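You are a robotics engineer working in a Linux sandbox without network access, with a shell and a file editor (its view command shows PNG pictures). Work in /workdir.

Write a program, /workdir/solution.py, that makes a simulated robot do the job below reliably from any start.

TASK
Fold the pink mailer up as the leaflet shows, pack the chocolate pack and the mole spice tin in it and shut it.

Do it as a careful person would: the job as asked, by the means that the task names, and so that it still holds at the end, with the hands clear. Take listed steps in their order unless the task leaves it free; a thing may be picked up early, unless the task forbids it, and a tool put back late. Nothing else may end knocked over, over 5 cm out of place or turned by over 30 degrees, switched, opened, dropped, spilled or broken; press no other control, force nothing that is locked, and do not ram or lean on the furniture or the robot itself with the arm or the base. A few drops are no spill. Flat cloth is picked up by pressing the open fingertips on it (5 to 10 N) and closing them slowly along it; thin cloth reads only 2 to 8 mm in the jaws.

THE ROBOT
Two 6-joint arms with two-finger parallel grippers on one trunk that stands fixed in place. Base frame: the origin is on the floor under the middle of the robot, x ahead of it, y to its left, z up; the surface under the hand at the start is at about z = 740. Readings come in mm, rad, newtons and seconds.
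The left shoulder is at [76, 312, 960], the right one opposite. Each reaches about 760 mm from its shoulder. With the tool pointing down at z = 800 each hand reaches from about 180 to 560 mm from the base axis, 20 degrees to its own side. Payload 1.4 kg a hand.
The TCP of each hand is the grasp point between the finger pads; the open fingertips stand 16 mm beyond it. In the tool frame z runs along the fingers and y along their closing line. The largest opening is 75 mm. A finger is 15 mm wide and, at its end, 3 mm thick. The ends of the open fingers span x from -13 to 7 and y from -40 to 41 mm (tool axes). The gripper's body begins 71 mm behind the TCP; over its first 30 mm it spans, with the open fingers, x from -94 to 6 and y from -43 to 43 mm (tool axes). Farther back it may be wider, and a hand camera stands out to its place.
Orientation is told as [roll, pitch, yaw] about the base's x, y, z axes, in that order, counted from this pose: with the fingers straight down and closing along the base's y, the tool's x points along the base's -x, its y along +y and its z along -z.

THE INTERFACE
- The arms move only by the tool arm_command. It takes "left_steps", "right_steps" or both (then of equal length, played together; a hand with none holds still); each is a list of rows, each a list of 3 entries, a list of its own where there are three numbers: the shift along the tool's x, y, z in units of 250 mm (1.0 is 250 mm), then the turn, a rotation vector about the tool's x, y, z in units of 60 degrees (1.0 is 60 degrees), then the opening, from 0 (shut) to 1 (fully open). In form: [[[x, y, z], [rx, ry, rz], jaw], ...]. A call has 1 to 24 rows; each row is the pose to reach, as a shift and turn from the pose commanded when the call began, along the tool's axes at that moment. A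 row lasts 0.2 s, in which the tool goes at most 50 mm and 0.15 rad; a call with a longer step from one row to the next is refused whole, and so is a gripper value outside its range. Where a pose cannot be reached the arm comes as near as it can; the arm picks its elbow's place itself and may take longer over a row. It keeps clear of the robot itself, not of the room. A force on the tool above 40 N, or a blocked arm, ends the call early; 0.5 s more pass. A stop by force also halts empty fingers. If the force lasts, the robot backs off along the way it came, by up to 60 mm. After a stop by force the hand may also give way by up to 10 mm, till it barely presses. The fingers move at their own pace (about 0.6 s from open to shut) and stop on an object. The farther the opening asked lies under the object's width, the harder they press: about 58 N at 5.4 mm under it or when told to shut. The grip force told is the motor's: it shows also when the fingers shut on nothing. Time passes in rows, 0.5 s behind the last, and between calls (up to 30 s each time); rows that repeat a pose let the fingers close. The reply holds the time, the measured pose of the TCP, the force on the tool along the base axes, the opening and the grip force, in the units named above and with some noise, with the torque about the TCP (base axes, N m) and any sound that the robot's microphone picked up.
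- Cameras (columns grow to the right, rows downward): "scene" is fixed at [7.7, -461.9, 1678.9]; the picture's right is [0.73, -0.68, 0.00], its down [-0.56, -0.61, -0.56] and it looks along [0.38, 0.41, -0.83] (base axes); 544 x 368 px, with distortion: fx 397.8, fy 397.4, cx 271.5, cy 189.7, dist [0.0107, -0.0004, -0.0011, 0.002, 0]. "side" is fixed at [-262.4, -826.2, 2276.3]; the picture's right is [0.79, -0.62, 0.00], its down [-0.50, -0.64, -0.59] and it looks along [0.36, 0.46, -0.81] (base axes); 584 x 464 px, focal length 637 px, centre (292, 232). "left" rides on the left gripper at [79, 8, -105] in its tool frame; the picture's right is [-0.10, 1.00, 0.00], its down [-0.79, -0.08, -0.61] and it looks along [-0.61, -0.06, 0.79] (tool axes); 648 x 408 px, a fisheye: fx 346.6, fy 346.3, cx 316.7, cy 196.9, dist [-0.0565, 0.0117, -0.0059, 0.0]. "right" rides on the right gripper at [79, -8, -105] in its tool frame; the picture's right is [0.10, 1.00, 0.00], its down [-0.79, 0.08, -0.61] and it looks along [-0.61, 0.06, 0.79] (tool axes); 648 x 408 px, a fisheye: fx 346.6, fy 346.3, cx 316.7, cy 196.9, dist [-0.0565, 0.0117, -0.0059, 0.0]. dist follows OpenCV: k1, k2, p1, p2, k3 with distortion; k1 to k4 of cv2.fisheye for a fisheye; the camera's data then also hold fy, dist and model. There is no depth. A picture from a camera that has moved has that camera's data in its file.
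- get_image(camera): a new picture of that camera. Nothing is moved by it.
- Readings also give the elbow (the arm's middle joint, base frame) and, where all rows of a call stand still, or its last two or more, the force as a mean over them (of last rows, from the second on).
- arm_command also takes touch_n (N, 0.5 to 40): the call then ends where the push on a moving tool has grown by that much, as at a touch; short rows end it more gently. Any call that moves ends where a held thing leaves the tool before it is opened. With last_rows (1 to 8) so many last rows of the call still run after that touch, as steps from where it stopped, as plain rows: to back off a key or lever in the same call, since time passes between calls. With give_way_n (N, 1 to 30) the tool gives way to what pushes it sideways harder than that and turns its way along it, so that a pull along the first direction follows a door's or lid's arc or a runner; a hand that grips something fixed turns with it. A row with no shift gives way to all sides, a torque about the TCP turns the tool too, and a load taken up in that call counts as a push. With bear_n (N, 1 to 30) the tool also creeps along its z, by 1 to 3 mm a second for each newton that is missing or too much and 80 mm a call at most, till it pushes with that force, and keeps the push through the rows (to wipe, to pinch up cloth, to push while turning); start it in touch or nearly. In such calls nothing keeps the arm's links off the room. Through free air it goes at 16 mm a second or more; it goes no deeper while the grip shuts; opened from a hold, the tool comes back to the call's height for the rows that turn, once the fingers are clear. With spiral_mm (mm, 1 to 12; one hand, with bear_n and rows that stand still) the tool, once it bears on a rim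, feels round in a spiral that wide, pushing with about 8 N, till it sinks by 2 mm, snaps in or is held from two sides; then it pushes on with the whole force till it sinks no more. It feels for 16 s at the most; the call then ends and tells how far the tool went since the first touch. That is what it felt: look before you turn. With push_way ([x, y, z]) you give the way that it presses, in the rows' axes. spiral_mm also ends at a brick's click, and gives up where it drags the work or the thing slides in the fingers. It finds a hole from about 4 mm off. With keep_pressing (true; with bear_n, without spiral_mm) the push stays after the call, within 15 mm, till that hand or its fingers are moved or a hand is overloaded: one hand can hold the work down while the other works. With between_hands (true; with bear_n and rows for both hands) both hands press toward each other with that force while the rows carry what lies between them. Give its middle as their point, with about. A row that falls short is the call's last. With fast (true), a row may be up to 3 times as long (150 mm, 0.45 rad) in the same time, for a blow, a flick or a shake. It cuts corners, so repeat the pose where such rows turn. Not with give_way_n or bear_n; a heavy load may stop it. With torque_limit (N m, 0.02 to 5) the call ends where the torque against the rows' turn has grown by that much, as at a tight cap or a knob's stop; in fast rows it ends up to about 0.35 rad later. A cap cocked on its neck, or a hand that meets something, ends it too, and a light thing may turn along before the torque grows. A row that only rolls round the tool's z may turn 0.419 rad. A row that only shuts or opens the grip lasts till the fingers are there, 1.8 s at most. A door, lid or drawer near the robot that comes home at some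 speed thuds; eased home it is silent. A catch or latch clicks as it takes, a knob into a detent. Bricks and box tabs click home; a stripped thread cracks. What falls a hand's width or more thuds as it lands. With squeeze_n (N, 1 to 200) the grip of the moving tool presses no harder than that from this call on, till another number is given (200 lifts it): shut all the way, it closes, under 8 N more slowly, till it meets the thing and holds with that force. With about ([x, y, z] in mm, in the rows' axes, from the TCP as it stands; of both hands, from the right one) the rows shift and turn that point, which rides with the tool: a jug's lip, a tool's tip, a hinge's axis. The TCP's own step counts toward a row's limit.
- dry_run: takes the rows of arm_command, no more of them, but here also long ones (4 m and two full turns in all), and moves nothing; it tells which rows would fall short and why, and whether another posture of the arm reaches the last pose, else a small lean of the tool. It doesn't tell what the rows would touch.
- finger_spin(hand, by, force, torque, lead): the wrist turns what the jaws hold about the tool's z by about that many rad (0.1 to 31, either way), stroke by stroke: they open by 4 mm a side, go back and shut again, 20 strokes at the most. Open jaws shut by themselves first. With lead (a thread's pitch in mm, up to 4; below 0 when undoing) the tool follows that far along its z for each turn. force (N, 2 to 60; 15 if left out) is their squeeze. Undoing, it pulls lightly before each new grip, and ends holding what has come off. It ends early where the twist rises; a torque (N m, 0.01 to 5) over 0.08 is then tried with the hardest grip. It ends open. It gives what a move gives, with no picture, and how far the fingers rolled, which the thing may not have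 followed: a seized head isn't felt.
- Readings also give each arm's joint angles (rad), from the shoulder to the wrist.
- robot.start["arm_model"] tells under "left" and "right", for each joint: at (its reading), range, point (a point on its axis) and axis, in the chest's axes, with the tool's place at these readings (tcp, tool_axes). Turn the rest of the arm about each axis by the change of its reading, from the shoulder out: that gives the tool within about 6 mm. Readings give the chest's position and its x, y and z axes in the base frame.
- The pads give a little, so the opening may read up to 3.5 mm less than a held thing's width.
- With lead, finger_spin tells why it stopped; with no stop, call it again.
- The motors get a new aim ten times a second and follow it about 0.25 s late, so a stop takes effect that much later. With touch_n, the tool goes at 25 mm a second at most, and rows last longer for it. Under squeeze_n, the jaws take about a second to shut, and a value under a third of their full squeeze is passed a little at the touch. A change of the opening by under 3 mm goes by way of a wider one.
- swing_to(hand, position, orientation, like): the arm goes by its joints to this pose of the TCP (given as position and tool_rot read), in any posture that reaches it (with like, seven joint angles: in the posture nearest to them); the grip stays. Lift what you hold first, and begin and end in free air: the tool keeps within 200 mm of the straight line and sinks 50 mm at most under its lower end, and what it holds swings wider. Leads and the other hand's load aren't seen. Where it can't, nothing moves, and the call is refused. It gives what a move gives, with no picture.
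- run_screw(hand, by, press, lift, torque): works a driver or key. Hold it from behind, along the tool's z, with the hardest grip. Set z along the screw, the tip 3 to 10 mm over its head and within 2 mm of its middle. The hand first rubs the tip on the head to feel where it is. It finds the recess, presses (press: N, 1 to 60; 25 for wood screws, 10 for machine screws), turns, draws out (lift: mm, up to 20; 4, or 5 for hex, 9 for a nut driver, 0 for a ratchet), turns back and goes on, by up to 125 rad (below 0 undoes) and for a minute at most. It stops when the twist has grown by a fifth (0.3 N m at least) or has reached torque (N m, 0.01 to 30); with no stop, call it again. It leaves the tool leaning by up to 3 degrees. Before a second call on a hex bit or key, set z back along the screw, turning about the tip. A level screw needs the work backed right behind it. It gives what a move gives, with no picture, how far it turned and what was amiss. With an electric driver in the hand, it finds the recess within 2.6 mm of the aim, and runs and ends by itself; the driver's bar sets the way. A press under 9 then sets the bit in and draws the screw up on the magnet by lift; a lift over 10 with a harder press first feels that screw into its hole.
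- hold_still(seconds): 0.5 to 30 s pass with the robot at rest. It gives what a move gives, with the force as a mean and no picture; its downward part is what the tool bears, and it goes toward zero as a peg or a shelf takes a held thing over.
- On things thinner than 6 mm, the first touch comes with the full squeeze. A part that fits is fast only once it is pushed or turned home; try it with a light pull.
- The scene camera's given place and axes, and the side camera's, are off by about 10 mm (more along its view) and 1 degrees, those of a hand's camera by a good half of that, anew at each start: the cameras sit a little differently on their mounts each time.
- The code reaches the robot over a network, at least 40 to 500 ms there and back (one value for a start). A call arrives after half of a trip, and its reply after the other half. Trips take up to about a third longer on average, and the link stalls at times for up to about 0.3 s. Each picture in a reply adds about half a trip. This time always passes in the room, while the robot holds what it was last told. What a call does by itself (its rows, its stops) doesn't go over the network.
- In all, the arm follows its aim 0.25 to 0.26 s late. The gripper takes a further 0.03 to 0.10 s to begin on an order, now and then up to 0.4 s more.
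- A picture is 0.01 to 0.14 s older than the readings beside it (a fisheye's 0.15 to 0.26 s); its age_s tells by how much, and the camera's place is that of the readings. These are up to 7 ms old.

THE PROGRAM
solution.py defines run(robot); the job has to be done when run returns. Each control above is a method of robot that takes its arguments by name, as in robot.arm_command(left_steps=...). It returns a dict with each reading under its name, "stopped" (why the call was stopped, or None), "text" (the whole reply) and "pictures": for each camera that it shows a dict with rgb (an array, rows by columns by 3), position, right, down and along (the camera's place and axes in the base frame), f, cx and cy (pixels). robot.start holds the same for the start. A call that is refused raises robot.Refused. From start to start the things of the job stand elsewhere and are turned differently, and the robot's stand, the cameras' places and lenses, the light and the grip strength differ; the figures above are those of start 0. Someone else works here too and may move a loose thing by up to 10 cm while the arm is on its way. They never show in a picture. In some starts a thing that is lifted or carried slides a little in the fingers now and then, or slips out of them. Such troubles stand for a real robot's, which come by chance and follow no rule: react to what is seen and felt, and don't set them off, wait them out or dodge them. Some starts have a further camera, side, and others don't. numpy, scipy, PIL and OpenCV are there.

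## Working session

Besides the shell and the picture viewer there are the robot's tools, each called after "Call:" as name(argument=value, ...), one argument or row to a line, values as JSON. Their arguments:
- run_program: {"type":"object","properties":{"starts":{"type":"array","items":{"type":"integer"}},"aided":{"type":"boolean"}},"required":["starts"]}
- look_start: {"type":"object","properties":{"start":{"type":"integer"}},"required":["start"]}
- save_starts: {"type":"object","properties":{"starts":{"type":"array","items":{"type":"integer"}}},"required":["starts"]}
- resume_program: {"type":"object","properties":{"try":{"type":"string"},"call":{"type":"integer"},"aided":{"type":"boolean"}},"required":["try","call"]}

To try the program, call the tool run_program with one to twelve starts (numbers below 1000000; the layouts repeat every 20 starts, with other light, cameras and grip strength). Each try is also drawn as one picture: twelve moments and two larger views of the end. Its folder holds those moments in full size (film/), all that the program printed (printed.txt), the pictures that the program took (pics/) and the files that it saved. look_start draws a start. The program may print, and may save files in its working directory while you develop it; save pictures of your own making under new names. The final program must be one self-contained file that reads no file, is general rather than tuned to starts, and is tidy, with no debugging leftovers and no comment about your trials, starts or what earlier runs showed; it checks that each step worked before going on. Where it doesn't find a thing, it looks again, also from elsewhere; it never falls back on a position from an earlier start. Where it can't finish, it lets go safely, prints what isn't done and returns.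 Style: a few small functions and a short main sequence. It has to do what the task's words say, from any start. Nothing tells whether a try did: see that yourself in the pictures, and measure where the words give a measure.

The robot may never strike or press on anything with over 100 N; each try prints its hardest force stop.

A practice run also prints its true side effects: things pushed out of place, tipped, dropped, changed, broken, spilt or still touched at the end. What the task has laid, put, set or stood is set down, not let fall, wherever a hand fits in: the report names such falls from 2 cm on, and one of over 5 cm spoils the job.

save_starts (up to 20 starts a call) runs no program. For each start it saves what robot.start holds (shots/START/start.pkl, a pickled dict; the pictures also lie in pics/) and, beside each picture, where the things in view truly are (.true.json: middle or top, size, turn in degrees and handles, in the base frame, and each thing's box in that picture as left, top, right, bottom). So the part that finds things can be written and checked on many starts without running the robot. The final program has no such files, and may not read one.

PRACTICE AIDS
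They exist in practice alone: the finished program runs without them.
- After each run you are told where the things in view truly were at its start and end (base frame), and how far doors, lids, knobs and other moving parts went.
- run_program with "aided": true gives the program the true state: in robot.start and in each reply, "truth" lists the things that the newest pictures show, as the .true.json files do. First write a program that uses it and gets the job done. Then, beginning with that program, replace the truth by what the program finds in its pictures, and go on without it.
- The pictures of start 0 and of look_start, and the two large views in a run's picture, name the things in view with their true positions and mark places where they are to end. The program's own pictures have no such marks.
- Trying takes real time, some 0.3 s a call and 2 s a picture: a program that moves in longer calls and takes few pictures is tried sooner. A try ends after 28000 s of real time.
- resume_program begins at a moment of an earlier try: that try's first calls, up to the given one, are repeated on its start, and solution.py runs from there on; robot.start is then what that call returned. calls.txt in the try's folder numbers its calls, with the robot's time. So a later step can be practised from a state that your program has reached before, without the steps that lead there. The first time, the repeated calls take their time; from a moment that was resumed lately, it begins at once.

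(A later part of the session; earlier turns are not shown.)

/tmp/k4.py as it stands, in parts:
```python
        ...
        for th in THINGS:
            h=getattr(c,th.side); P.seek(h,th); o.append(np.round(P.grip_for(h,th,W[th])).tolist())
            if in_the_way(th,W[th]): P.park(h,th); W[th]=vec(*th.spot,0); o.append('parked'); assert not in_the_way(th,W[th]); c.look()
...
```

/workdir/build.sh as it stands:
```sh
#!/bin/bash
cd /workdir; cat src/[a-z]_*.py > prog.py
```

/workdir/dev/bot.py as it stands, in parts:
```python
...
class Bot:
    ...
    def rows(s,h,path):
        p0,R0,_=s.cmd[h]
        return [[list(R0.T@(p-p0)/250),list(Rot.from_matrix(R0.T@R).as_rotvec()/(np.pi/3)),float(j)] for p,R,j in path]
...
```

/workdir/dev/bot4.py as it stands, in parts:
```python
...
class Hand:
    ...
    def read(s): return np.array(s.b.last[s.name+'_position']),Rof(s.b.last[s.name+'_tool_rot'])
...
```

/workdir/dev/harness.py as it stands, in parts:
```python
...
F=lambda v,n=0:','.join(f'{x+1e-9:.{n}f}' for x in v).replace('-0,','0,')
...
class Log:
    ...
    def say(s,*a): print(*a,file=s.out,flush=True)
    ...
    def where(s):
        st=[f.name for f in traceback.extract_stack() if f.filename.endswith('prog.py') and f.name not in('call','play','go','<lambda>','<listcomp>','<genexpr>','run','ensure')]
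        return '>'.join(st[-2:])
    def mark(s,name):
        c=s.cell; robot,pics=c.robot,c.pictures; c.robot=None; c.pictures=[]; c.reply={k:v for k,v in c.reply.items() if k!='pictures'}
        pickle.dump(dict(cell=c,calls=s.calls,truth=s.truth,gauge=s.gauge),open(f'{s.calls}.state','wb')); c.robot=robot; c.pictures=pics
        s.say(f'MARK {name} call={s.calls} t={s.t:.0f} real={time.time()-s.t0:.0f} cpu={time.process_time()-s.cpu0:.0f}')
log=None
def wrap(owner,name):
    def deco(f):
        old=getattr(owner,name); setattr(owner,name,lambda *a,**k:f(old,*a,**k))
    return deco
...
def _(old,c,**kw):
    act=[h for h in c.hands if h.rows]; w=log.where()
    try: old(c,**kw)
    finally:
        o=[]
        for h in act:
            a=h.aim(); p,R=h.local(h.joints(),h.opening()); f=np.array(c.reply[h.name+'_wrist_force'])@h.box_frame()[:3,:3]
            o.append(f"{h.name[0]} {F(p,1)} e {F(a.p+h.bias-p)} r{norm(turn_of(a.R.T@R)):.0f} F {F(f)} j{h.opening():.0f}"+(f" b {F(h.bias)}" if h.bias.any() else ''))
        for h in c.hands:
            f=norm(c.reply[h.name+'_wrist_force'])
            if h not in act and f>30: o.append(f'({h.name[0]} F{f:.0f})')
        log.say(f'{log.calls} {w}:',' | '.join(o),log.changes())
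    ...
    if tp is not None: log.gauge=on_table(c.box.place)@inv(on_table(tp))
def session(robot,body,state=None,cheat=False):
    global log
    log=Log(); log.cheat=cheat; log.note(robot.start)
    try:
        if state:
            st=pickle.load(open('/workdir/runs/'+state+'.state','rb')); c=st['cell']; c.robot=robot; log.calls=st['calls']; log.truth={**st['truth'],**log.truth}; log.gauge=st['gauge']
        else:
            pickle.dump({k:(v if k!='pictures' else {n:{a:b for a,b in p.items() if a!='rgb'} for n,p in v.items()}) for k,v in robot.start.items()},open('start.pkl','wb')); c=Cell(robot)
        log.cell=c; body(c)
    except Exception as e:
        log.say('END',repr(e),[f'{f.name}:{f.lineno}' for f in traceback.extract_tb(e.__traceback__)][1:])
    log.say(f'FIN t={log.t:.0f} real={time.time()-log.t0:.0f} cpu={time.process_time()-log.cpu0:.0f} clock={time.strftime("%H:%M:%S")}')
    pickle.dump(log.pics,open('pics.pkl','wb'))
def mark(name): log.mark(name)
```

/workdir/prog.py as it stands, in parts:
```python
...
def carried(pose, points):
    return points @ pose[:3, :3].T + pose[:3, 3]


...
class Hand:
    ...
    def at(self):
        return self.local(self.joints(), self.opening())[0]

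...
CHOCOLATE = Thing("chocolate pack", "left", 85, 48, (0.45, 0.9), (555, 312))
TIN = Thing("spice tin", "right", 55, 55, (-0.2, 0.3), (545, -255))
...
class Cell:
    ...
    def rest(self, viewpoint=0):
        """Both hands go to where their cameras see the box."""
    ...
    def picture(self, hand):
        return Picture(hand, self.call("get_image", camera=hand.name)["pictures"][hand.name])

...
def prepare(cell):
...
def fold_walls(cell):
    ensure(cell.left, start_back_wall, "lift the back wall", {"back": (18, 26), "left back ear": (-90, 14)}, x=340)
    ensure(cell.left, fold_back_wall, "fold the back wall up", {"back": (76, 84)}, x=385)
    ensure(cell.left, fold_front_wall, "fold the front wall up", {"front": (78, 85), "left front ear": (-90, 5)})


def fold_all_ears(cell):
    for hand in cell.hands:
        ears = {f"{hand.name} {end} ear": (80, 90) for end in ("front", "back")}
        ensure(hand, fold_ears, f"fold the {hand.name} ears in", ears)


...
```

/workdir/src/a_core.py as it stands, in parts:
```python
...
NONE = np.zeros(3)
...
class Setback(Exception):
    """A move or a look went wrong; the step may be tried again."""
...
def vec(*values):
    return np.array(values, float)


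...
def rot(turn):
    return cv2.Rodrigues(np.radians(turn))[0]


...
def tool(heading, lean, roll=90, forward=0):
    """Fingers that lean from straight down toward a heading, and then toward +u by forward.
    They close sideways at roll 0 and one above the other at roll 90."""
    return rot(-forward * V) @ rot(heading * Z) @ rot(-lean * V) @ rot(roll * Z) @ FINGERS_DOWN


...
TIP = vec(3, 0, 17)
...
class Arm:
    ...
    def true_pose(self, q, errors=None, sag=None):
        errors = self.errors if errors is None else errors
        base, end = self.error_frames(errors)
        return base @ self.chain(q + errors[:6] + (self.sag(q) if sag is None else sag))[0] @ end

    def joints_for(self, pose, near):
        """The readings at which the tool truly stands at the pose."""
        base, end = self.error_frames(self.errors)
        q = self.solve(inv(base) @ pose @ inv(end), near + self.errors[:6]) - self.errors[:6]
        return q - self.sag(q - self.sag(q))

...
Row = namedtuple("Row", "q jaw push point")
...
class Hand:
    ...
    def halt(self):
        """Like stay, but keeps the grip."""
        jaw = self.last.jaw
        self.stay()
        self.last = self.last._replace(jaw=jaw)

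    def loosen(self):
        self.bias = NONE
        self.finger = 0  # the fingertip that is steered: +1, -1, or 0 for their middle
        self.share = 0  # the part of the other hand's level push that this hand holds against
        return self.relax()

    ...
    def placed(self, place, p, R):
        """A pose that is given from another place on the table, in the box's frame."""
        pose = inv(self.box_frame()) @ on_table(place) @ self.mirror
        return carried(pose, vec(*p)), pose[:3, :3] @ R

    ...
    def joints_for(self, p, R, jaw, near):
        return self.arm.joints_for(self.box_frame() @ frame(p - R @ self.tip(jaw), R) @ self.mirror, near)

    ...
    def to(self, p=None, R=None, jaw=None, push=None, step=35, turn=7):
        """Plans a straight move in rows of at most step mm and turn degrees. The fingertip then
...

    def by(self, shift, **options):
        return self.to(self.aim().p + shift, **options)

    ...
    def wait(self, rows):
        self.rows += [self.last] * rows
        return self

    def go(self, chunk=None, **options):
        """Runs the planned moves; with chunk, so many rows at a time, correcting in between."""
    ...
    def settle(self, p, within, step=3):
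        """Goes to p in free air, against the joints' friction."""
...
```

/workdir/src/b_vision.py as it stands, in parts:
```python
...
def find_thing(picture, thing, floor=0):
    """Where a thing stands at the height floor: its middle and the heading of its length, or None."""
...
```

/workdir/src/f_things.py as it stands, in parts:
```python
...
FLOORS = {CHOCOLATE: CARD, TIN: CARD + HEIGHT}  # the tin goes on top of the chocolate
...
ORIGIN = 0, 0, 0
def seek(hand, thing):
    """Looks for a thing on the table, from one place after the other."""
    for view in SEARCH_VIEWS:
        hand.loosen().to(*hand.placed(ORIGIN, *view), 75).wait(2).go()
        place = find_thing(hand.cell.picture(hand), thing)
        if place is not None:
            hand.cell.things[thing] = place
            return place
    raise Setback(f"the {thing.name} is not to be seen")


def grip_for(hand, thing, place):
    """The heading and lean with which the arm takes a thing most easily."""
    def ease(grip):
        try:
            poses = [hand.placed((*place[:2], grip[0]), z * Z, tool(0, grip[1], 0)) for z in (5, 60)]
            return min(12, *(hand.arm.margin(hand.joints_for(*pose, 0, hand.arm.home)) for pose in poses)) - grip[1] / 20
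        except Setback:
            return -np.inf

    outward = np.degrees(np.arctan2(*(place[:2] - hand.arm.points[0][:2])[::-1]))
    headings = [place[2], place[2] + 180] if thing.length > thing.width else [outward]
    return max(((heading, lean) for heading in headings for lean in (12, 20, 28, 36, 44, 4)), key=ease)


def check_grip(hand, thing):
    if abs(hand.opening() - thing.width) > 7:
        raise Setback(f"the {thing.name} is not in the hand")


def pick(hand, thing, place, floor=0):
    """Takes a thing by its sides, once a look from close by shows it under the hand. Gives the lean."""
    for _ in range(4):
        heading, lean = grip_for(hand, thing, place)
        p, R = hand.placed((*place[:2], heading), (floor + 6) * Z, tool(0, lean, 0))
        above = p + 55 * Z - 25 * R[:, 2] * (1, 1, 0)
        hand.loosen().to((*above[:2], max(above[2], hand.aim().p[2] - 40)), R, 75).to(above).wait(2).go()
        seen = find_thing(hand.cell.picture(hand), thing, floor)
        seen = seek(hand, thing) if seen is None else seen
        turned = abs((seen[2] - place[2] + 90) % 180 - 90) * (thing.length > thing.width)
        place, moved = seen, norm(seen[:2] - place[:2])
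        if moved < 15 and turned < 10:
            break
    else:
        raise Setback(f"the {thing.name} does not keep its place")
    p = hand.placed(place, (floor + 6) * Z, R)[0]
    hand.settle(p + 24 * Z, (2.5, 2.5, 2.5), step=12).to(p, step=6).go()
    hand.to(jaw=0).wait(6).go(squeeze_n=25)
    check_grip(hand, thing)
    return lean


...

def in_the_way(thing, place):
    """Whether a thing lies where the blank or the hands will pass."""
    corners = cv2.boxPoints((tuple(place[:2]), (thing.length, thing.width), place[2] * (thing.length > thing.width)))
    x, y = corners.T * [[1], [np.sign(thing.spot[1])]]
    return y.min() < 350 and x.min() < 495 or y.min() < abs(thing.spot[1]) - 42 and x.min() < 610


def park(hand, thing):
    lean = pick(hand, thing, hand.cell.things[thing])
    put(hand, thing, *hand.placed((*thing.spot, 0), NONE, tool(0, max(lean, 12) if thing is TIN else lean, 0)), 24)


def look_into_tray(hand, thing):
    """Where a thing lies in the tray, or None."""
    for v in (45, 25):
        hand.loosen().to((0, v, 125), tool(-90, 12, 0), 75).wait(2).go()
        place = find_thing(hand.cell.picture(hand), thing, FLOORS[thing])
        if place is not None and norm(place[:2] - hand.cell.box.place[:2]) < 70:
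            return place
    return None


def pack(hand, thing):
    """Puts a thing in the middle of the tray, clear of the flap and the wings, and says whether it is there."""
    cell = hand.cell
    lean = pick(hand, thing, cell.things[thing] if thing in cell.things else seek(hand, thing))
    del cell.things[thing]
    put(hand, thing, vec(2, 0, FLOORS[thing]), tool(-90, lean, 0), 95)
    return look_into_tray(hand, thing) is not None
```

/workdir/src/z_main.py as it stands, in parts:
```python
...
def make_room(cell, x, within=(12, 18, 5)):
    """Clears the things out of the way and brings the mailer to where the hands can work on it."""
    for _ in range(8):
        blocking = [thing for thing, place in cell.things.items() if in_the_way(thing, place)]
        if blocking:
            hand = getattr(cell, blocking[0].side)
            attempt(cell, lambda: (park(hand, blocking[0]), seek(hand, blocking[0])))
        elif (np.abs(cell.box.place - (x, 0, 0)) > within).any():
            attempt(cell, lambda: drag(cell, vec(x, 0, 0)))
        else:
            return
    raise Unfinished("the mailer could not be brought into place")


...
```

```bash
cd /workdir; python3 - <<'EOF'
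s=open('/workdir/src/f_things.py').read()
old=s[s.index("def grip_for("):s.index("def check_grip(")]
new='''def grip_for(hand, thing, place):
    """The turn and lean, and if need be the tilt across, with which the arm reaches a thing best."""
    def poses(turn, lean, tilt):
        p, R = hand.placed((*place[:2], turn), 6 * Z, rot(tilt * U) @ tool(0, lean, 0))
        return (p, R), (p + 50 * Z - 25 * R[:, 2] * (1, 1, 0), R)

    def ease(grip):
        try:
            joints = [hand.joints_for(*pose, 0, hand.arm.home) for pose in poses(*grip)]
        except Setback:
            return -np.inf
        room = (hand.arm.true_pose(joints[1]) @ hand.arm.mount)[0, 3] - 190  # between the camera and the trunk
        return min(15, room, *map(hand.arm.margin, joints)) - grip[1] / 20 - abs(grip[2]) / 2 - abs(grip[0] - outward) / 50

    outward = np.degrees(np.arctan2(*(place[:2] - hand.arm.points[0][:2])[::-1]))
    if thing is TIN:
        grips = [(outward + turn, lean, 0) for turn in (0, -35, 35, -70, 70) for lean in (28, 36, 44)]
    else:
        turn = outward + (place[2] - outward + 90) % 180 - 90
        grips = [(turn, lean, tilt) for lean in (20, 28, 36, 44) for tilt in (0, -8, 8, -16, 16, -24, 24)]
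    grip = max(grips, key=ease)
    return *poses(*grip), grip[1]


'''
s=s.replace(old,new)
old=s[s.index("def pick("):s.index("def in_the_way(")]
new='''def pick(hand, thing, place):
    """Takes a thing by its sides, once a look from close by shows it under the hand. Gives the lean."""
    for _ in range(4):
        (p, R), (above, _), lean = grip_for(hand, thing, place)
        hand.loosen().glide(above, R, 75).wait(2).go()
        seen = find_thing(hand.cell.picture(hand), thing)
        seen = seek(hand, thing) if seen is None else seen
        turned = abs((seen[2] - place[2] + 90) % 180 - 90) * (thing is CHOCOLATE)
        place, moved = seen, norm(seen[:2] - place[:2])
        if moved < 15 and turned < 10:
            p = hand.placed(place, 6 * Z, R)[0]
            hand.settle(p + 24 * Z, (2.5, 2.5, 2.5), step=12).to(p, step=6).go()
            hand.to(jaw=0).wait(6).go(squeeze_n=25)
            check_grip(hand, thing)
            return lean
    raise Setback(f"the {thing.name} does not keep its place")


def put(hand, thing, p, height):
    """Sets the held thing down at p from a height, lets go and rises again."""
    check_grip(hand, thing)
    hand.settle(vec(*p[:2], height), (2, 2, 5), step=25).to(p + 16 * Z, step=10).go()
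    try:
        hand.to(p + 5 * Z, step=2).go(touch_n=12)
    except Setback:  # it stands
        hand.halt()
    check_grip(hand, thing)
    hand.to(jaw=thing.width + 8).wait(2).go(squeeze_n=200)
    hand.to((*p[:2], max(height, 50)), step=15).go()


'''
s=s.replace(old,new)
old=s[s.index("def park("):]
new='''def park(hand, thing):
    lean = pick(hand, thing, hand.cell.things[thing])
    p, R = hand.placed((*thing.spot, 0), NONE, tool(0, lean, 0))
    hand.loosen().by(20 * Z, step=10).to(p + 26 * Z, R, step=25).go()
    put(hand, thing, p, 26)
    seek(hand, thing)


def lies_in_tray(hand, thing):
    for v in (45, 25):
        hand.loosen().to((-8, v, 125), tool(-90, 12, 0), 30).wait(2).go()
        place = find_thing(hand.cell.picture(hand), thing, FLOORS[thing])
        if place is not None and norm(place[:2] - hand.cell.box.place[:2]) < 30:
            return True
    return False


def pack(hand, thing):
    """Puts a thing in the middle of the tray, clear of the flap and the wings, and says whether it is there."""
    lean = pick(hand, thing, seek(hand, thing))
    p, R = (vec(-3, 0, FLOORS[thing]), tool(-90, lean, 0)) if thing is CHOCOLATE else (vec(0, 0, FLOORS[thing]), tool(0, lean, 0))
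    hand.loosen().by(25 * Z, step=10).to((-5, 215, 35), R, step=25).go()
    check_grip(hand, thing)
    hand.to((-5, 170, 92), step=20).to((*p[:2], 92), step=25).go()
    put(hand, thing, p, 92)
    hand.cell.things.pop(thing)
    return lies_in_tray(hand, thing)
'''
s=s.replace(old,new)
s=s.replace("hand.loosen().to(*hand.placed(ORIGIN, *view), 75).wait(2).go()","hand.loosen().glide(*hand.placed(ORIGIN, *view), 75).wait(2).go()")
open('/workdir/src/f_things.py','w').write(s)
s=open('/workdir/src/a_core.py').read()
s=s.replace('''    def by(self''','''    def glide(self, p, R, jaw):
        """Plans a move through free air in which the joints turn evenly."""
        start, q = self.last, self.joints_for(vec(*p), R, jaw, self.arm.home)
        for t in np.linspace(0, 1, int(np.abs(q - start.q).max() / 5) + 2)[1:]:
            self.last = Row(start.q + t * (q - start.q), start.jaw + t * (jaw - start.jaw), NONE, TIP)
            self.rows.append(self.last)
        return self

    def by(self''')
open('/workdir/src/a_core.py','w').write(s)
s=open('/workdir/src/z_main.py').read()
s=s.replace("lambda: (park(hand, blocking[0]), seek(hand, blocking[0]))","lambda: park(hand, blocking[0])")
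open('/workdir/src/z_main.py','w').write(s)
EOF
./build.sh; sed -i 's/o.append(np.round(P.grip_for(h,th,W\[th\])).tolist())/o.append(P.grip_for(h,th,W[th])[2])/' /tmp/k4.py; python3 /tmp/k4.py 2>&1 | cut -c1-170
```

```text
== 0 [20, 'parked', 28, 'parked'] t=132 calls=60
   look>rest lrail/flap:1 rrail/flap:1
   pack>lies_in_tray rrail/flap:-1
== 1 [20, 'parked', 28, 'parked'] t=133 calls=60
   look>rest lrail/flap:1 rrail/flap:1
   pack>lies_in_tray rrail/flap:-1
== 2 [20, 28, 'parked'] t=116 calls=49
   look>rest lrail/flap:1 rrail/flap:1
   pack>lies_in_tray rrail/flap:-1
== 3 [20, 'parked', 28] t=111 calls=48
   look>rest lrail/flap:1 rrail/flap:1
   pack>pick>settle rtip-/leaflet:-6 rtip+/leaflet:-2
   pack>pick rtip-/leaflet:-18 rtip+/leaflet:-16 rfing-/leaflet:0 rfing+/leaflet:2 rrail/leaflet:6
   pack rtip-/leaflet:-12 rtip+/leaflet:-12 rfing-/leaflet:6 rfing+/leaflet:6
   pack>lies_in_tray rrail/flap:-1
== 4 [20, 'parked', 28, 'parked'] t=132 calls=60
   look>rest lrail/flap:1 rrail/flap:1
   pack>lies_in_tray rrail/flap:-1
== 5 [36, 28, 'parked'] t=114 calls=49
   pack>pick ltip+/leaflet:-73 lfing+/leaflet:-55 ltip-/leaflet:-48 lrack/leaflet:-30 lrail/leaflet:-28 lfing-/leaflet:-26
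   pack>pick>settle ltip+/leaflet:-61 lfing+/leaflet:-43 lrack/leaflet:-18 lrail/leaflet:-16 ltip-/leaflet:-11 lfing-/leaflet:10
   pack ltip+/leaflet:-45 ltip-/leaflet:-43 lfing+/leaflet:-26 lrack/leaflet:-26 lrail/leaflet:-24 lfing-/leaflet:-22
   pack>put lfing-/front:1
   look>rest lrail/flap:1 rrail/flap:1
   pack>lies_in_tray rrail/flap:-1
== 6 [20, 'parked', 28, 'parked'] t=138 calls=60
   look>rest lrail/flap:1 rrail/flap:1
   pack>lies_in_tray rrail/flap:-1
== 7 [20, 'parked', 28] t=111 calls=48
   look>rest lrail/flap:1 rrail/flap:1
   pack>pick>settle rtip-/leaflet:5
   pack>pick rtip-/leaflet:-7 rtip+/leaflet:-4
   pack rtip-/leaflet:-0 rtip+/leaflet:0
   pack>lies_in_tray rrail/flap:-1
== 8 [20, 'parked', 28, 'parked'] t=135 calls=60
   look>rest lrail/flap:1 rrail/flap:1
   pack>lies_in_tray rrail/flap:-1
== 9 [20, 'parked', 28, 'parked'] t=134 calls=60
   look>rest lrail/flap:1 rrail/flap:1
   pack>lies_in_tray rrail/flap:-1
== 10 [20, 28, 'parked'] t=112 calls=48
   look>rest lrail/flap:1 rrail/flap:1
   pack>lies_in_tray rrail/flap:-1
== 11 [20, 'parked', 28, 'parked'] t=135 calls=60
   look>rest lrail/flap:1 rrail/flap:1
   pack>lies_in_tray rrail/flap:-1
== 12 [20, 28, 'parked'] t=116 calls=49
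   drag lJ6:0
   look>rest lrail/flap:1 rrail/flap:1
   pack>lies_in_tray rrail/flap:-1
== 13 [20, 'parked', 28] t=114 calls=48
   look>rest lrail/flap:1 rrail/flap:1
   pack>lies_in_tray rrail/flap:-1
== 14 [20, 'parked', 28, 'parked'] t=133 calls=60
   look>rest lrail/flap:1 rrail/flap:1
   pack>lies_in_tray rrail/flap:-1
== 15 [20, 'parked', 28, 'parked'] t=135 calls=60
   look>rest lrail/flap:1 rrail/flap:1
   pack>lies_in_tray rrail/flap:-1
== 16 [20, 'parked', 28, 'parked'] t=134 calls=60
   look>rest lrail/flap:1 rrail/flap:1
   pack>lies_in_tray rrail/flap:-1
== 17 [20, 28, 'parked'] t=114 calls=49
   look>rest lrail/flap:1 rrail/flap:1
   pack>lies_in_tray rrail/flap:-1
== 18 [20, 'parked', 28, 'parked'] t=135 calls=60
   look>rest lrail/flap:1 rrail/flap:1
   pack>lies_in_tray rrail/flap:-1
== 19 [20, 'parked', 28, 'parked'] t=131 calls=60
   look>rest lrail/flap:1 rrail/flap:1
   pack>lies_in_tray rrail/flap:-1
```

```bash
cd /workdir; python3 - <<'EOF'
s=open('/workdir/src/f_things.py').read()
s=s.replace("hand.loosen().to((-8, v, 125), tool(-90, 12, 0), 30).wait(2).go()","hand.loosen().to((-25, v, 125), jaw=30).to(R=tool(-90, 12, 0)).wait(2).go()")
open('/workdir/src/f_things.py','w').write(s)
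s=open('/workdir/dev/harness.py').read()
s=s.replace("def session(","""@wrap(prog,'attempt')
def _(old,c,action,*hopes):
    n=[f for f in traceback.extract_stack() if f.filename.endswith('prog.py')][-1]
    fr=sys._getframe(2); log.mark(fr.f_locals.get('what',n.name)); return old(c,action,*hopes)
@wrap(Cell,'back_off')
def _(old,c):
    e=sys.exc_info()[1]; log.say('SETBACK',str(e)[:200],[f.name for f in traceback.extract_tb(e.__traceback__) if f.filename.endswith('prog.py')][1:6] if e else ''); old(c)
@wrap(prog,'find_thing')
def _(old,p,thing,floor=0):
    r=old(p,thing,floor); t=log.truth.get({'c':'chocolate pack','s':'mole spice tin'}[thing.name[0]])
    if 'note' not in log.where():
        tp=None if t is None else carried(np.eye(4) if log.gauge is None else log.gauge,vec(*t['centre']))
        log.say('  FIND',thing.name,None if r is None else F(r),'true',None if t is None else F([*tp,t['yaw'],t.get('tilt',0)]))
    return r
def session(""")
s=s.replace("old(c,**kw)\n    finally","old(c,**kw)\n    finally")
open('/workdir/dev/harness.py','w').write(s)
EOF
./build.sh; cat > solution.py <<'EOF'
import sys; sys.path.insert(0,'/workdir/dev')
from harness import *
import prog as P, harness as H
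def touch(c):
    for h in c.hands:
        h.finger=1; p=vec(84,150,0); h.to(p+45*Z,tool(-90,60),75).to(p+12*Z).go(); h.settle(p+6*Z,(2,2,.6)); o=[]
        for z in (4,3,2,1,0,-1,-2,-4,-6):
            h.to(p+z*Z).go(); o.append(h.at()[2])
        H.log.say('  TOUCH',h.name,F(o,1)); h.to(p+45*Z).go(); h.loosen()
    c.rest()
def body(c):
    P.prepare(c); touch(c); P.fold_walls(c); P.fold_all_ears(c); mark('ears')
def run(robot): session(robot,body,cheat=True)
EOF
cat > sum.sh <<'EOF'
#!/bin/bash
# sum.sh RUN [pattern]: the key lines of each start's log
for d in /workdir/runs/$1*; do echo "### $(basename $d)"; grep -E "${2:-MARK|SEE|CHEAT|SETBACK|END|FIN|TOUCH|REFUSED|click}" $d/out.txt | sed -E 's/ real=[0-9]+ cpu=[0-9]+$//; s/cpu=[0-9.]+ at/at/' | awk '/^MARK/{printf "%s", substr($0,6); next}{print}' | cut -c1-${3:-190}; done
EOF
chmod +x sum.sh
```

```text
(no output)
```

Call:
run_program(
  starts=[0,2,3,5,12,15],
  aided=true,
)

```text
start 0: the program ran to its end; ended at 563 s after 279 calls; force stops 0; side effects: none; picture: runs/068_start0/film.png
truly, at the start (base frame, mm): pink mailer middle [318.0, 10.0, 741.0], turned -92.0 degrees; chocolate pack middle [591.0, 195.0, 750.0], turned -7.0 degrees; pink mailer inside top [322.0, 10.0, 743.0], turned -92.0 degrees; mole spice tin middle [509.0, -191.0, 750.0], turned -144.0 degrees; masa trough middle [531.0, -632.0, 752.0], turned -82.0 degrees; pink mailer left inner wall middle [323.0, 199.0, 741.0], turned to -0.0 degrees (shut 90.0, open 0.0); pink mailer right inner wall middle [313.0, -179.0, 741.0], turned to -0.0 degrees (shut 90.0, open 0.0); crank grip middle [705.0, -535.0, 767.0], turned -90.0 degrees; pink mailer left wall top middle [323.0, 165.0, 741.0], turned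 to -0.0 degrees (shut 90.0, open 0.0); pink mailer right wall top middle [314.0, -145.0, 741.0], turned to -0.0 degrees (shut 90.0, open 0.0); pink mailer left outer wall middle [322.0, 130.0, 741.0], turned to -0.0 degrees (shut 90.0, open 0.0)
truly, at the end (base frame, mm): pink mailer middle [429.0, -1.0, 741.0], turned -92.0 degrees; chocolate pack middle [559.0, 310.0, 750.0], turned 0.0 degrees; pink mailer inside top [433.0, -2.0, 743.0], turned -92.0 degrees; mole spice tin middle [553.0, -257.0, 750.0], turned -158.0 degrees; pink mailer right front ear middle [390.0, -85.0, 776.0], turned to 88.9 degrees (shut 90.0, open 0.0); pink mailer left front ear middle [397.0, 86.0, 775.0], turned to 88.2 degrees (shut 90.0, open 0.0); pink mailer right wall top middle [423.0, -156.0, 742.0], turned to 0.1 degrees (shut 90.0, open 0.0); pink mailer right outer wall middle [424.0, -121.0, 742.0], turned to 0.0 degrees (shut 90.0, open 0.0); pink mailer left wall top middle [435.0, 153.0, 742.0], turned to 1.1 degrees (shut 90.0, open 0.0); pink mailer left outer wall middle [434.0, 118.0, 742.0], turned to 0.1 degrees (shut 90.0, open 0.0); pink mailer right back ear middle [467.0, -86.0, 778.0], turned to 94.2 degrees (shut 90.0, open 0.0); pink mailer left inner wall middle [437.0, 187.0, 742.0], turned to -0.1 degrees (shut 90.0, open 0.0); pink mailer right inner wall middle [421.0, -190.0, 742.0], turned to -0.0 degrees (shut 90.0, open 0.0); pink mailer left back ear middle [474.0, 81.0, 778.0], turned to 91.5 degrees (shut 90.0, open 0.0); pink mailer right lid wing middle [517.0, -105.0, 847.0], turned to -0.0 degrees (shut 90.0, open 0.0); pink mailer left lid wing middle [522.0, 95.0, 848.0], turned to 10.1 degrees (shut 90.0, open 0.0)
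truly, parts that move: pink mailer left inner wall turns from 90 (shut) to 0 (open) degrees: -0 at the start, -0.1 to -0 on the way, -0.1 at the end; pink mailer right inner wall turns from 90 (shut) to 0 (open) degrees: -0 at the start, -0 to -0 on the way, -0 at the end; pink mailer left wall top turns from 90 (shut) to 0 (open) degrees: -0 at the start, -0 to 2.8 on the way, 1.1 at the end; pink mailer right wall top turns from 90 (shut) to 0 (open) degrees: -0 at the start, -0 to 0.4 on the way, 0.1 at the end; pink mailer left outer wall turns from 90 (shut) to 0 (open) degrees: -0 at the start, -2.9 to 0.8 on the way, 0.1 at the end; pink mailer left front ear turns from 90 (shut) to 0 (open) degrees: -0 at the start, -11.2 to 150.7 on the way, 88.2 at the end; pink mailer right outer wall turns from 90 (shut) to 0 (open) degrees: -0 at the start, -0 to 1.3 on the way, 0 at the end; pink mailer right front ear turns from 90 (shut) to 0 (open) degrees: -0 at the start, -14.1 to 151.7 on the way, 88.9 at the end

start 2: the program ran to its end; ended at 458 s after 262 calls; force stops 0; side effects: none; picture: runs/068_start2/film.png
truly, at the start (base frame, mm): pink mailer middle [336.0, 191.0, 741.0], turned -114.0 degrees; chocolate pack middle [547.0, 422.0, 750.0], turned -157.0 degrees; pink mailer inside top [340.0, 189.0, 743.0], turned -114.0 degrees; mole spice tin middle [462.0, -102.0, 750.0], turned -119.0 degrees; pink mailer left front ear middle [307.0, 323.0, 741.0], turned to -0.0 degrees (shut 90.0, open 0.0); pink mailer left outer wall middle [386.0, 300.0, 741.0], turned to -0.0 degrees (shut 90.0, open 0.0); pink mailer left wall top middle [400.0, 332.0, 741.0], turned to -0.0 degrees (shut 90.0, open 0.0); pink mailer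 left inner wall middle [415.0, 363.0, 741.0], turned to -0.0 degrees (shut 90.0, open 0.0); pink mailer front wall middle [261.0, 225.0, 741.0], turned to 0.0 degrees (shut 90.0, open 0.0); pink mailer left back ear middle [455.0, 255.0, 741.0], turned to 0.0 degrees (shut 90.0, open 0.0); pink mailer back wall middle [412.0, 156.0, 741.0], turned to -0.0 degrees (shut 90.0, open 0.0); pink mailer right front ear middle [218.0, 127.0, 741.0], turned to -0.0 degrees (shut 90.0, open 0.0); pink mailer right outer wall middle [287.0, 82.0, 741.0], turned to -0.0 degrees (shut 90.0, open 0.0); pink mailer left lid wing middle [527.0, 214.0, 741.0], turned to 0.0 degrees (shut 90.0, open 0.0); pink mailer lid middle [486.0, 123.0, 741.0], turned to -0.0 degrees (shut 90.0, open 0.0); pink mailer right wall top middle [272.0, 50.0, 741.0], turned to -0.0 degrees (shut 90.0, open 0.0)
truly, at the end (base frame, mm): pink mailer middle [422.0, 16.0, 741.0], turned -94.0 degrees; chocolate pack middle [547.0, 422.0, 750.0], turned -157.0 degrees; pink mailer inside top [426.0, 15.0, 743.0], turned -94.0 degrees; mole spice tin middle [546.0, -247.0, 750.0], turned -144.0 degrees; pink mailer right front ear middle [354.0, -88.0, 770.0], turned to -9.0 degrees (shut 90.0, open 0.0); pink mailer left front ear middle [392.0, 103.0, 775.0], turned to 88.2 degrees (shut 90.0, open 0.0); pink mailer left lid wing middle [501.0, 111.0, 852.0], turned to 10.6 degrees (shut 90.0, open 0.0); pink mailer right lid wing middle [493.0, -89.0, 851.0], turned to 0.1 degrees (shut 90.0, open 0.0); pink mailer right wall top middle [412.0, -139.0, 742.0], turned to 0.9 degrees (shut 90.0, open 0.0); pink mailer right outer wall middle [414.0, -104.0, 742.0], turned to 0.0 degrees (shut 90.0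, open 0.0); pink mailer right inner wall middle [410.0, -173.0, 742.0], turned to -0.0 degrees (shut 90.0, open 0.0); pink mailer left wall top middle [431.0, 170.0, 742.0], turned to 0.9 degrees (shut 90.0, open 0.0); pink mailer left outer wall middle [429.0, 136.0, 742.0], turned to 0.0 degrees (shut 90.0, open 0.0); pink mailer left inner wall middle [433.0, 204.0, 742.0], turned to -0.0 degrees (shut 90.0, open 0.0); pink mailer right back ear middle [474.0, -95.0, 771.0], turned to -0.9 degrees (shut 90.0, open 0.0); pink mailer left back ear middle [487.0, 119.0, 771.0], turned to -1.4 degrees (shut 90.0, open 0.0)
truly, parts that move: pink mailer left front ear turns from 90 (shut) to 0 (open) degrees: -0 at the start, -17.6 to 151.8 on the way, 88.2 at the end; pink mailer left outer wall turns from 90 (shut) to 0 (open) degrees: -0 at the start, -3.3 to 1 on the way, 0 at the end; pink mailer left wall top turns from 90 (shut) to 0 (open) degrees: -0 at the start, -0 to 3.2 on the way, 0.9 at the end; pink mailer left inner wall turns from 90 (shut) to 0 (open) degrees: -0 at the start, -0 to -0 on the way, -0 at the end; pink mailer front wall turns from 90 (shut) to 0 (open) degrees: 0 at the start, 0 to 144.5 on the way, 78.9 at the end; pink mailer left back ear turns from 90 (shut) to 0 (open) degrees: 0 at the start, -14.3 to 28.3 on the way, -1.4 at the end; pink mailer back wall turns from 90 (shut) to 0 (open) degrees: -0 at the start, -0 to 141.4 on the way, 76.6 at the end; pink mailer right front ear turns from 90 (shut) to 0 (open) degrees: -0 at the start, -22.2 to 0.9 on the way, -9 at the end

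start 3: the program ran to its end; ended at 542 s after 309 calls; force stops 2, the hardest at 40 N; side effects: none; picture: runs/068_start3/film.png
truly, at the start (base frame, mm): pink mailer middle [392.0, -38.0, 741.0], turned -129.0 degrees; chocolate pack middle [357.0, 235.0, 750.0], turned 42.0 degrees; pink mailer inside top [396.0, -41.0, 743.0], turned -129.0 degrees; mole spice tin middle [637.0, -273.0, 750.0], turned -164.0 degrees; pink mailer right inner wall middle [274.0, -185.0, 741.0], turned to -0.0 degrees (shut 90.0, open 0.0); pink mailer right wall top middle [295.0, -159.0, 741.0], turned to -0.0 degrees (shut 90.0, open 0.0); pink mailer right lid wing middle [457.0, -220.0, 741.0], turned to 0.0 degrees (shut 90.0, open 0.0); pink mailer right back ear middle [388.0, -173.0, 741.0], turned to 0.0 degrees (shut 90.0, open 0.0); pink mailer right outer wall middle [317.0, -132.0, 741.0], turned to -0.0 degrees (shut 90.0, open 0.0)
truly, at the end (base frame, mm): pink mailer middle [446.0, -4.0, 741.0], turned -95.0 degrees; chocolate pack middle [568.0, 300.0, 750.0], turned -1.0 degrees; pink mailer inside top [450.0, -5.0, 743.0], turned -95.0 degrees; mole spice tin middle [637.0, -273.0, 750.0], turned -164.0 degrees; pink mailer right front ear middle [374.0, -105.0, 770.0], turned to -12.6 degrees (shut 90.0, open 0.0); pink mailer left front ear middle [419.0, 85.0, 775.0], turned to 86.8 degrees (shut 90.0, open 0.0); pink mailer left lid wing middle [533.0, 88.0, 851.0], turned to 10.1 degrees (shut 90.0, open 0.0); pink mailer right wall top middle [431.0, -159.0, 742.0], turned to 0.8 degrees (shut 90.0, open 0.0); pink mailer right lid wing middle [518.0, -112.0, 850.0], turned to 0.0 degrees (shut 90.0, open 0.0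); pink mailer left wall top middle [460.0, 150.0, 742.0], turned to 0.9 degrees (shut 90.0, open 0.0); pink mailer right outer wall middle [435.0, -124.0, 742.0], turned to 0.0 degrees (shut 90.0, open 0.0); pink mailer left outer wall middle [457.0, 115.0, 741.0], turned to 0.0 degrees (shut 90.0, open 0.0); pink mailer right inner wall middle [428.0, -192.0, 742.0], turned to -0.0 degrees (shut 90.0, open 0.0); pink mailer left inner wall middle [463.0, 184.0, 742.0], turned to -0.1 degrees (shut 90.0, open 0.0); pink mailer right back ear middle [495.0, -117.0, 770.0], turned to -0.8 degrees (shut 90.0, open 0.0); pink mailer left back ear middle [516.0, 97.0, 770.0], turned to -1.7 degrees (shut 90.0, open 0.0)
truly, parts that move: pink mailer right inner wall turns from 90 (shut) to 0 (open) degrees: -0 at the start, -0 to -0 on the way, -0 at the end; pink mailer right wall top turns from 90 (shut) to 0 (open) degrees: -0 at the start, -0 to 0.8 on the way, 0.8 at the end; pink mailer right lid wing turns from 90 (shut) to 0 (open) degrees: 0 at the start, 0 to 0 on the way, 0 at the end; pink mailer right back ear turns from 90 (shut) to 0 (open) degrees: 0 at the start, -0.9 to 0.1 on the way, -0.8 at the end; pink mailer right outer wall turns from 90 (shut) to 0 (open) degrees: -0 at the start, -0.1 to 1.5 on the way, 0 at the end; pink mailer right front ear turns from 90 (shut) to 0 (open) degrees: -0 at the start, -27.9 to 1.3 on the way, -12.6 at the end; pink mailer left front ear turns from 90 (shut) to 0 (open) degrees: -0 at the start, -27.9 to 149.2 on the way, 86.8 at the end; pink mailer front wall turns from 90 (shut) to 0 (open) degrees: 0 at the start, 0 to 147 on the way, 79.2 at the end

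start 5: the program ran to its end; ended at 393 s after 234 calls; force stops 0; side effects: none; picture: runs/068_start5/film.png
truly, at the start (base frame, mm): pink mailer middle [377.0, 174.0, 741.0], turned -125.0 degrees; chocolate pack middle [672.0, 305.0, 750.0], turned 140.0 degrees; pink mailer inside top [380.0, 172.0, 743.0], turned -125.0 degrees; mole spice tin middle [556.0, -166.0, 750.0], turned 67.0 degrees; pink mailer front wall middle [309.0, 222.0, 741.0], turned to 0.0 degrees (shut 90.0, open 0.0); pink mailer left front ear middle [372.0, 309.0, 741.0], turned to -0.0 degrees (shut 90.0, open 0.0); pink mailer right front ear middle [248.0, 133.0, 741.0], turned to -0.0 degrees (shut 90.0, open 0.0); pink mailer left outer wall middle [446.0, 273.0, 741.0], turned to -0.0 degrees (shut 90.0, open 0.0); pink mailer left wall top middle [466.0, 301.0, 741.0], turned to -0.0 degrees (shut 90.0, open 0.0); pink mailer right outer wall middle [308.0, 76.0, 741.0], turned to -0.0 degrees (shut 90.0, open 0.0); pink mailer back wall middle [445.0, 126.0, 741.0], turned to -0.0 degrees (shut 90.0, open 0.0); pink mailer left inner wall middle [485.0, 329.0, 741.0], turned to -0.0 degrees (shut 90.0, open 0.0); pink mailer left back ear middle [505.0, 216.0, 741.0], turned to 0.0 degrees (shut 90.0, open 0.0); pink mailer right wall top middle [288.0, 47.0, 741.0], turned to -0.0 degrees (shut 90.0, open 0.0); masa trough middle [581.0, -582.0, 752.0], turned -82.0 degrees; pink mailer right back ear middle [382.0, 39.0, 741.0], turned to 0.0 degrees (shut 90.0, open 0.0)
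truly, at the end (base frame, mm): pink mailer middle [428.0, 5.0, 741.0], turned -96.0 degrees; chocolate pack middle [672.0, 305.0, 750.0], turned 140.0 degrees; pink mailer inside top [432.0, 5.0, 743.0], turned -96.0 degrees; mole spice tin middle [545.0, -261.0, 750.0], turned 52.0 degrees; pink mailer right front ear middle [359.0, -96.0, 771.0], turned to -1.3 degrees (shut 90.0, open 0.0); pink mailer left front ear middle [401.0, 95.0, 776.0], turned to 86.1 degrees (shut 90.0, open 0.0); pink mailer left lid wing middle [512.0, 97.0, 852.0], turned to 9.2 degrees (shut 90.0, open 0.0); pink mailer right lid wing middle [495.0, -102.0, 851.0], turned to 0.0 degrees (shut 90.0, open 0.0); pink mailer right wall top middle [413.0, -149.0, 742.0], turned to 0.6 degrees (shut 90.0, open 0.0); pink mailer right outer wall middle [416.0, -114.0, 742.0], turned to 0.0 degrees (shut 90.0, open 0.0); pink mailer left wall top middle [444.0, 159.0, 742.0], turned to 1.1 degrees (shut 90.0, open 0.0); pink mailer right inner wall middle [409.0, -183.0, 742.0], turned to -0.0 degrees (shut 90.0, open 0.0); pink mailer left outer wall middle [440.0, 125.0, 741.0], turned to 0.0 degrees (shut 90.0, open 0.0); pink mailer left inner wall middle [447.0, 193.0, 742.0], turned to -0.0 degrees (shut 90.0, open 0.0); pink mailer right back ear middle [476.0, -108.0, 771.0], turned to -0.9 degrees (shut 90.0, open 0.0); pink mailer left back ear middle [498.0, 106.0, 771.0], turned to -1.8 degrees (shut 90.0, open 0.0)
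truly, parts that move: pink mailer front wall turns from 90 (shut) to 0 (open) degrees: 0 at the start, 0 to 142.1 on the way, 77.3 at the end; pink mailer left front ear turns from 90 (shut) to 0 (open) degrees: -0 at the start, -12.7 to 148.4 on the way, 86.1 at the end; pink mailer right front ear turns from 90 (shut) to 0 (open) degrees: -0 at the start, -15 to 1.3 on the way, -1.3 at the end; pink mailer left outer wall turns from 90 (shut) to 0 (open) degrees: -0 at the start, -3.3 to 1.2 on the way, 0 at the end; pink mailer left wall top turns from 90 (shut) to 0 (open) degrees: -0 at the start, -0 to 3.1 on the way, 1.1 at the end; pink mailer right outer wall turns from 90 (shut) to 0 (open) degrees: -0 at the start, -0 to 1.6 on the way, 0 at the end; pink mailer back wall turns from 90 (shut) to 0 (open) degrees: -0 at the start, -0 to 141.2 on the way, 76.4 at the end; pink mailer left inner wall turns from 90 (shut) to 0 (open) degrees: -0 at the start, -0 to -0 on the way, -0 at the end

start 12: the program ran to its end; ended at 921 s after 464 calls; force stops 8, the hardest at 40 N; side effects: none; picture: runs/068_start12/film.png
truly, at the start (base frame, mm): pink mailer middle [298.0, 223.0, 741.0], turned -63.0 degrees; chocolate pack middle [496.0, 452.0, 750.0], turned 172.0 degrees; pink mailer inside top [302.0, 225.0, 743.0], turned -63.0 degrees; mole spice tin middle [416.0, -69.0, 750.0], turned 97.0 degrees; pink mailer left wall top middle [229.0, 362.0, 741.0], turned to -0.0 degrees (shut 90.0, open 0.0); pink mailer left outer wall middle [245.0, 331.0, 741.0], turned to -0.0 degrees (shut 90.0, open 0.0); pink mailer left inner wall middle [214.0, 392.0, 741.0], turned to -0.0 degrees (shut 90.0, open 0.0); pink mailer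 right front ear middle [274.0, 91.0, 741.0], turned to -0.0 degrees (shut 90.0, open 0.0); pink mailer left front ear middle [177.0, 283.0, 741.0], turned to -0.0 degrees (shut 90.0, open 0.0); pink mailer left back ear middle [323.0, 356.0, 741.0], turned to 0.0 degrees (shut 90.0, open 0.0); pink mailer right wall top middle [368.0, 85.0, 741.0], turned to -0.0 degrees (shut 90.0, open 0.0); pink mailer right inner wall middle [383.0, 54.0, 741.0], turned to -0.0 degrees (shut 90.0, open 0.0); pink mailer right outer wall middle [352.0, 116.0, 741.0], turned to -0.0 degrees (shut 90.0, open 0.0); pink mailer front wall middle [224.0, 186.0, 741.0], turned to 0.0 degrees (shut 90.0, open 0.0); pink mailer back wall middle [373.0, 260.0, 741.0], turned to -0.0 degrees (shut 90.0, open 0.0); pink mailer left lid wing middle [401.0, 386.0, 741.0], turned to 0.0 degrees (shut 90.0, open 0.0)
truly, at the end (base frame, mm): pink mailer middle [454.0, 9.0, 741.0], turned -89.0 degrees; chocolate pack middle [496.0, 452.0, 750.0], turned 172.0 degrees; pink mailer inside top [458.0, 9.0, 743.0], turned -89.0 degrees; mole spice tin middle [556.0, -247.0, 750.0], turned 64.0 degrees; pink mailer right front ear middle [387.0, -97.0, 769.0], turned to -26.9 degrees (shut 90.0, open 0.0); pink mailer left front ear middle [417.0, 90.0, 775.0], turned to 98.4 degrees (shut 90.0, open 0.0); pink mailer left wall top middle [452.0, 164.0, 742.0], turned to 0.4 degrees (shut 90.0, open 0.0); pink mailer left outer wall middle [453.0, 129.0, 742.0], turned to 0.2 degrees (shut 90.0, open 0.0); pink mailer right wall top middle [455.0, -146.0, 742.0], turned to 0.3 degrees (shut 90.0, open 0.0); pink mailer right outer wall middle [455.0, -111.0, 742.0], turned to 0.3 degrees (shut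 90.0, open 0.0); pink mailer left inner wall middle [452.0, 198.0, 742.0], turned to -0.1 degrees (shut 90.0, open 0.0); pink mailer right inner wall middle [456.0, -180.0, 742.0], turned to -0.0 degrees (shut 90.0, open 0.0); pink mailer left back ear middle [497.0, 90.0, 778.0], turned to 100.6 degrees (shut 90.0, open 0.0); pink mailer right back ear middle [498.0, -74.0, 778.0], turned to 93.9 degrees (shut 90.0, open 0.0); pink mailer left lid wing middle [547.0, 110.0, 846.0], turned to 10.3 degrees (shut 90.0, open 0.0); pink mailer right lid wing middle [553.0, -90.0, 844.0], turned to 0.0 degrees (shut 90.0, open 0.0)
truly, parts that move: pink mailer left wall top turns from 90 (shut) to 0 (open) degrees: -0 at the start, -0 to 5.2 on the way, 0.4 at the end; pink mailer left outer wall turns from 90 (shut) to 0 (open) degrees: -0 at the start, -6.3 to 1.4 on the way, 0.2 at the end; pink mailer left inner wall turns from 90 (shut) to 0 (open) degrees: -0 at the start, -0.1 to -0 on the way, -0.1 at the end; pink mailer right front ear turns from 90 (shut) to 0 (open) degrees: -0 at the start, -57.5 to 0.7 on the way, -26.9 at the end; pink mailer left front ear turns from 90 (shut) to 0 (open) degrees: -0 at the start, -36.6 to 169.4 on the way, 98.4 at the end; pink mailer left back ear turns from 90 (shut) to 0 (open) degrees: 0 at the start, -13.9 to 172 on the way, 100.6 at the end; pink mailer right wall top turns from 90 (shut) to 0 (open) degrees: -0 at the start, -0 to 0.5 on the way, 0.3 at the end; pink mailer right inner wall turns from 90 (shut) to 0 (open) degrees: -0 at the start, -0 to -0 on the way, -0 at the end

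start 15: the program ran to its end; ended at 180 s after 106 calls; force stops 0; side effects: none; picture: runs/068_start15/film.png
truly, at the start (base frame, mm): pink mailer middle [270.0, -3.0, 741.0], turned -54.0 degrees; chocolate pack middle [471.0, 317.0, 750.0], turned 20.0 degrees; pink mailer inside top [274.0, -1.0, 743.0], turned -54.0 degrees; mole spice tin middle [342.0, -289.0, 750.0], turned -33.0 degrees; pink mailer left back ear middle [272.0, 132.0, 741.0], turned to 0.0 degrees (shut 90.0, open 0.0); pink mailer left lid wing middle [344.0, 175.0, 741.0], turned to 0.0 degrees (shut 90.0, open 0.0); pink mailer back wall middle [337.0, 46.0, 741.0], turned to -0.0 degrees (shut 90.0, open 0.0); pink mailer lid middle [403.0, 94.0, 741.0], turned to -0.0 degrees (shut 90.0, open 0.0); pink mailer left outer wall middle [199.0, 94.0, 741.0], turned to -0.0 degrees (shut 90.0, open 0.0); pink mailer left wall top middle [179.0, 122.0, 741.0], turned to -0.0 degrees (shut 90.0, open 0.0); pink mailer tuck flap middle [466.0, 140.0, 741.0], turned to -0.0 degrees (shut 90.0, open 0.0); pink mailer left inner wall middle [159.0, 149.0, 741.0], turned to -0.0 degrees (shut 90.0, open 0.0); pink mailer right front ear middle [268.0, -138.0, 741.0], turned to -0.0 degrees (shut 90.0, open 0.0); pink mailer right wall top middle [362.0, -128.0, 741.0], turned to -0.0 degrees (shut 90.0, open 0.0); pink mailer right outer wall middle [341.0, -100.0, 741.0], turned to -0.0 degrees (shut 90.0, open 0.0); pink mailer right lid wing middle [462.0, 14.0, 741.0], turned to 0.0 degrees (shut 90.0, open 0.0)
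truly, at the end (base frame, mm): pink mailer middle [346.0, 1.0, 742.0], turned -83.0 degrees; chocolate pack middle [560.0, 316.0, 750.0], turned 1.0 degrees; pink mailer inside top [350.0, 1.0, 743.0], turned -83.0 degrees; mole spice tin middle [553.0, -249.0, 750.0], turned -1.0 degrees; pink mailer right front ear middle [277.0, -116.0, 742.0], turned to 0.0 degrees (shut 90.0, open 0.0); pink mailer left wall top middle [329.0, 154.0, 742.0], turned to 1.0 degrees (shut 90.0, open 0.0); pink mailer left inner wall middle [325.0, 188.0, 742.0], turned to -0.0 degrees (shut 90.0, open 0.0); pink mailer left outer wall middle [333.0, 120.0, 742.0], turned to -0.0 degrees (shut 90.0, open 0.0); pink mailer left front ear middle [253.0, 98.0, 742.0], turned to 0.1 degrees (shut 90.0, open 0.0); pink mailer right wall top middle [364.0, -153.0, 742.0], turned to 0.4 degrees (shut 90.0, open 0.0); pink mailer right outer wall middle [360.0, -119.0, 742.0], turned to -0.0 degrees (shut 90.0, open 0.0); pink mailer right inner wall middle [368.0, -187.0, 742.0], turned to -0.0 degrees (shut 90.0, open 0.0); pink mailer left back ear middle [415.0, 117.0, 742.0], turned to 0.1 degrees (shut 90.0, open 0.0); pink mailer front wall middle [264.0, -9.0, 742.0], turned to 0.1 degrees (shut 90.0, open 0.0); pink mailer right back ear middle [440.0, -97.0, 742.0], turned to 0.1 degrees (shut 90.0, open 0.0); pink mailer back wall middle [429.0, 10.0, 742.0], turned to 0.0 degrees (shut 90.0, open 0.0)
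truly, parts that move: pink mailer left back ear turns from 90 (shut) to 0 (open) degrees: 0 at the start, -0.1 to 0.1 on the way, 0.1 at the end; pink mailer left lid wing turns from 90 (shut) to 0 (open) degrees: 0 at the start, 0 to 0.1 on the way, 0.1 at the end; pink mailer back wall turns from 90 (shut) to 0 (open) degrees: -0 at the start, -0 to 0.1 on the way, 0 at the end; pink mailer lid turns from 90 (shut) to 0 (open) degrees: -0 at the start, -0 to -0 on the way, -0 at the end; pink mailer left outer wall turns from 90 (shut) to 0 (open) degrees: -0 at the start, -0.1 to 0.2 on the way, -0 at the end; pink mailer left wall top turns from 90 (shut) to 0 (open) degrees: -0 at the start, -0 to 1.3 on the way, 1 at the end; pink mailer tuck flap turns from 90 (shut) to 0 (open) degrees: -0 at the start, -0 to -0 on the way, -0 at the end; pink mailer left inner wall turns from 90 (shut) to 0 (open) degrees: -0 at the start, -0 to -0 on the way, -0 at the end
```

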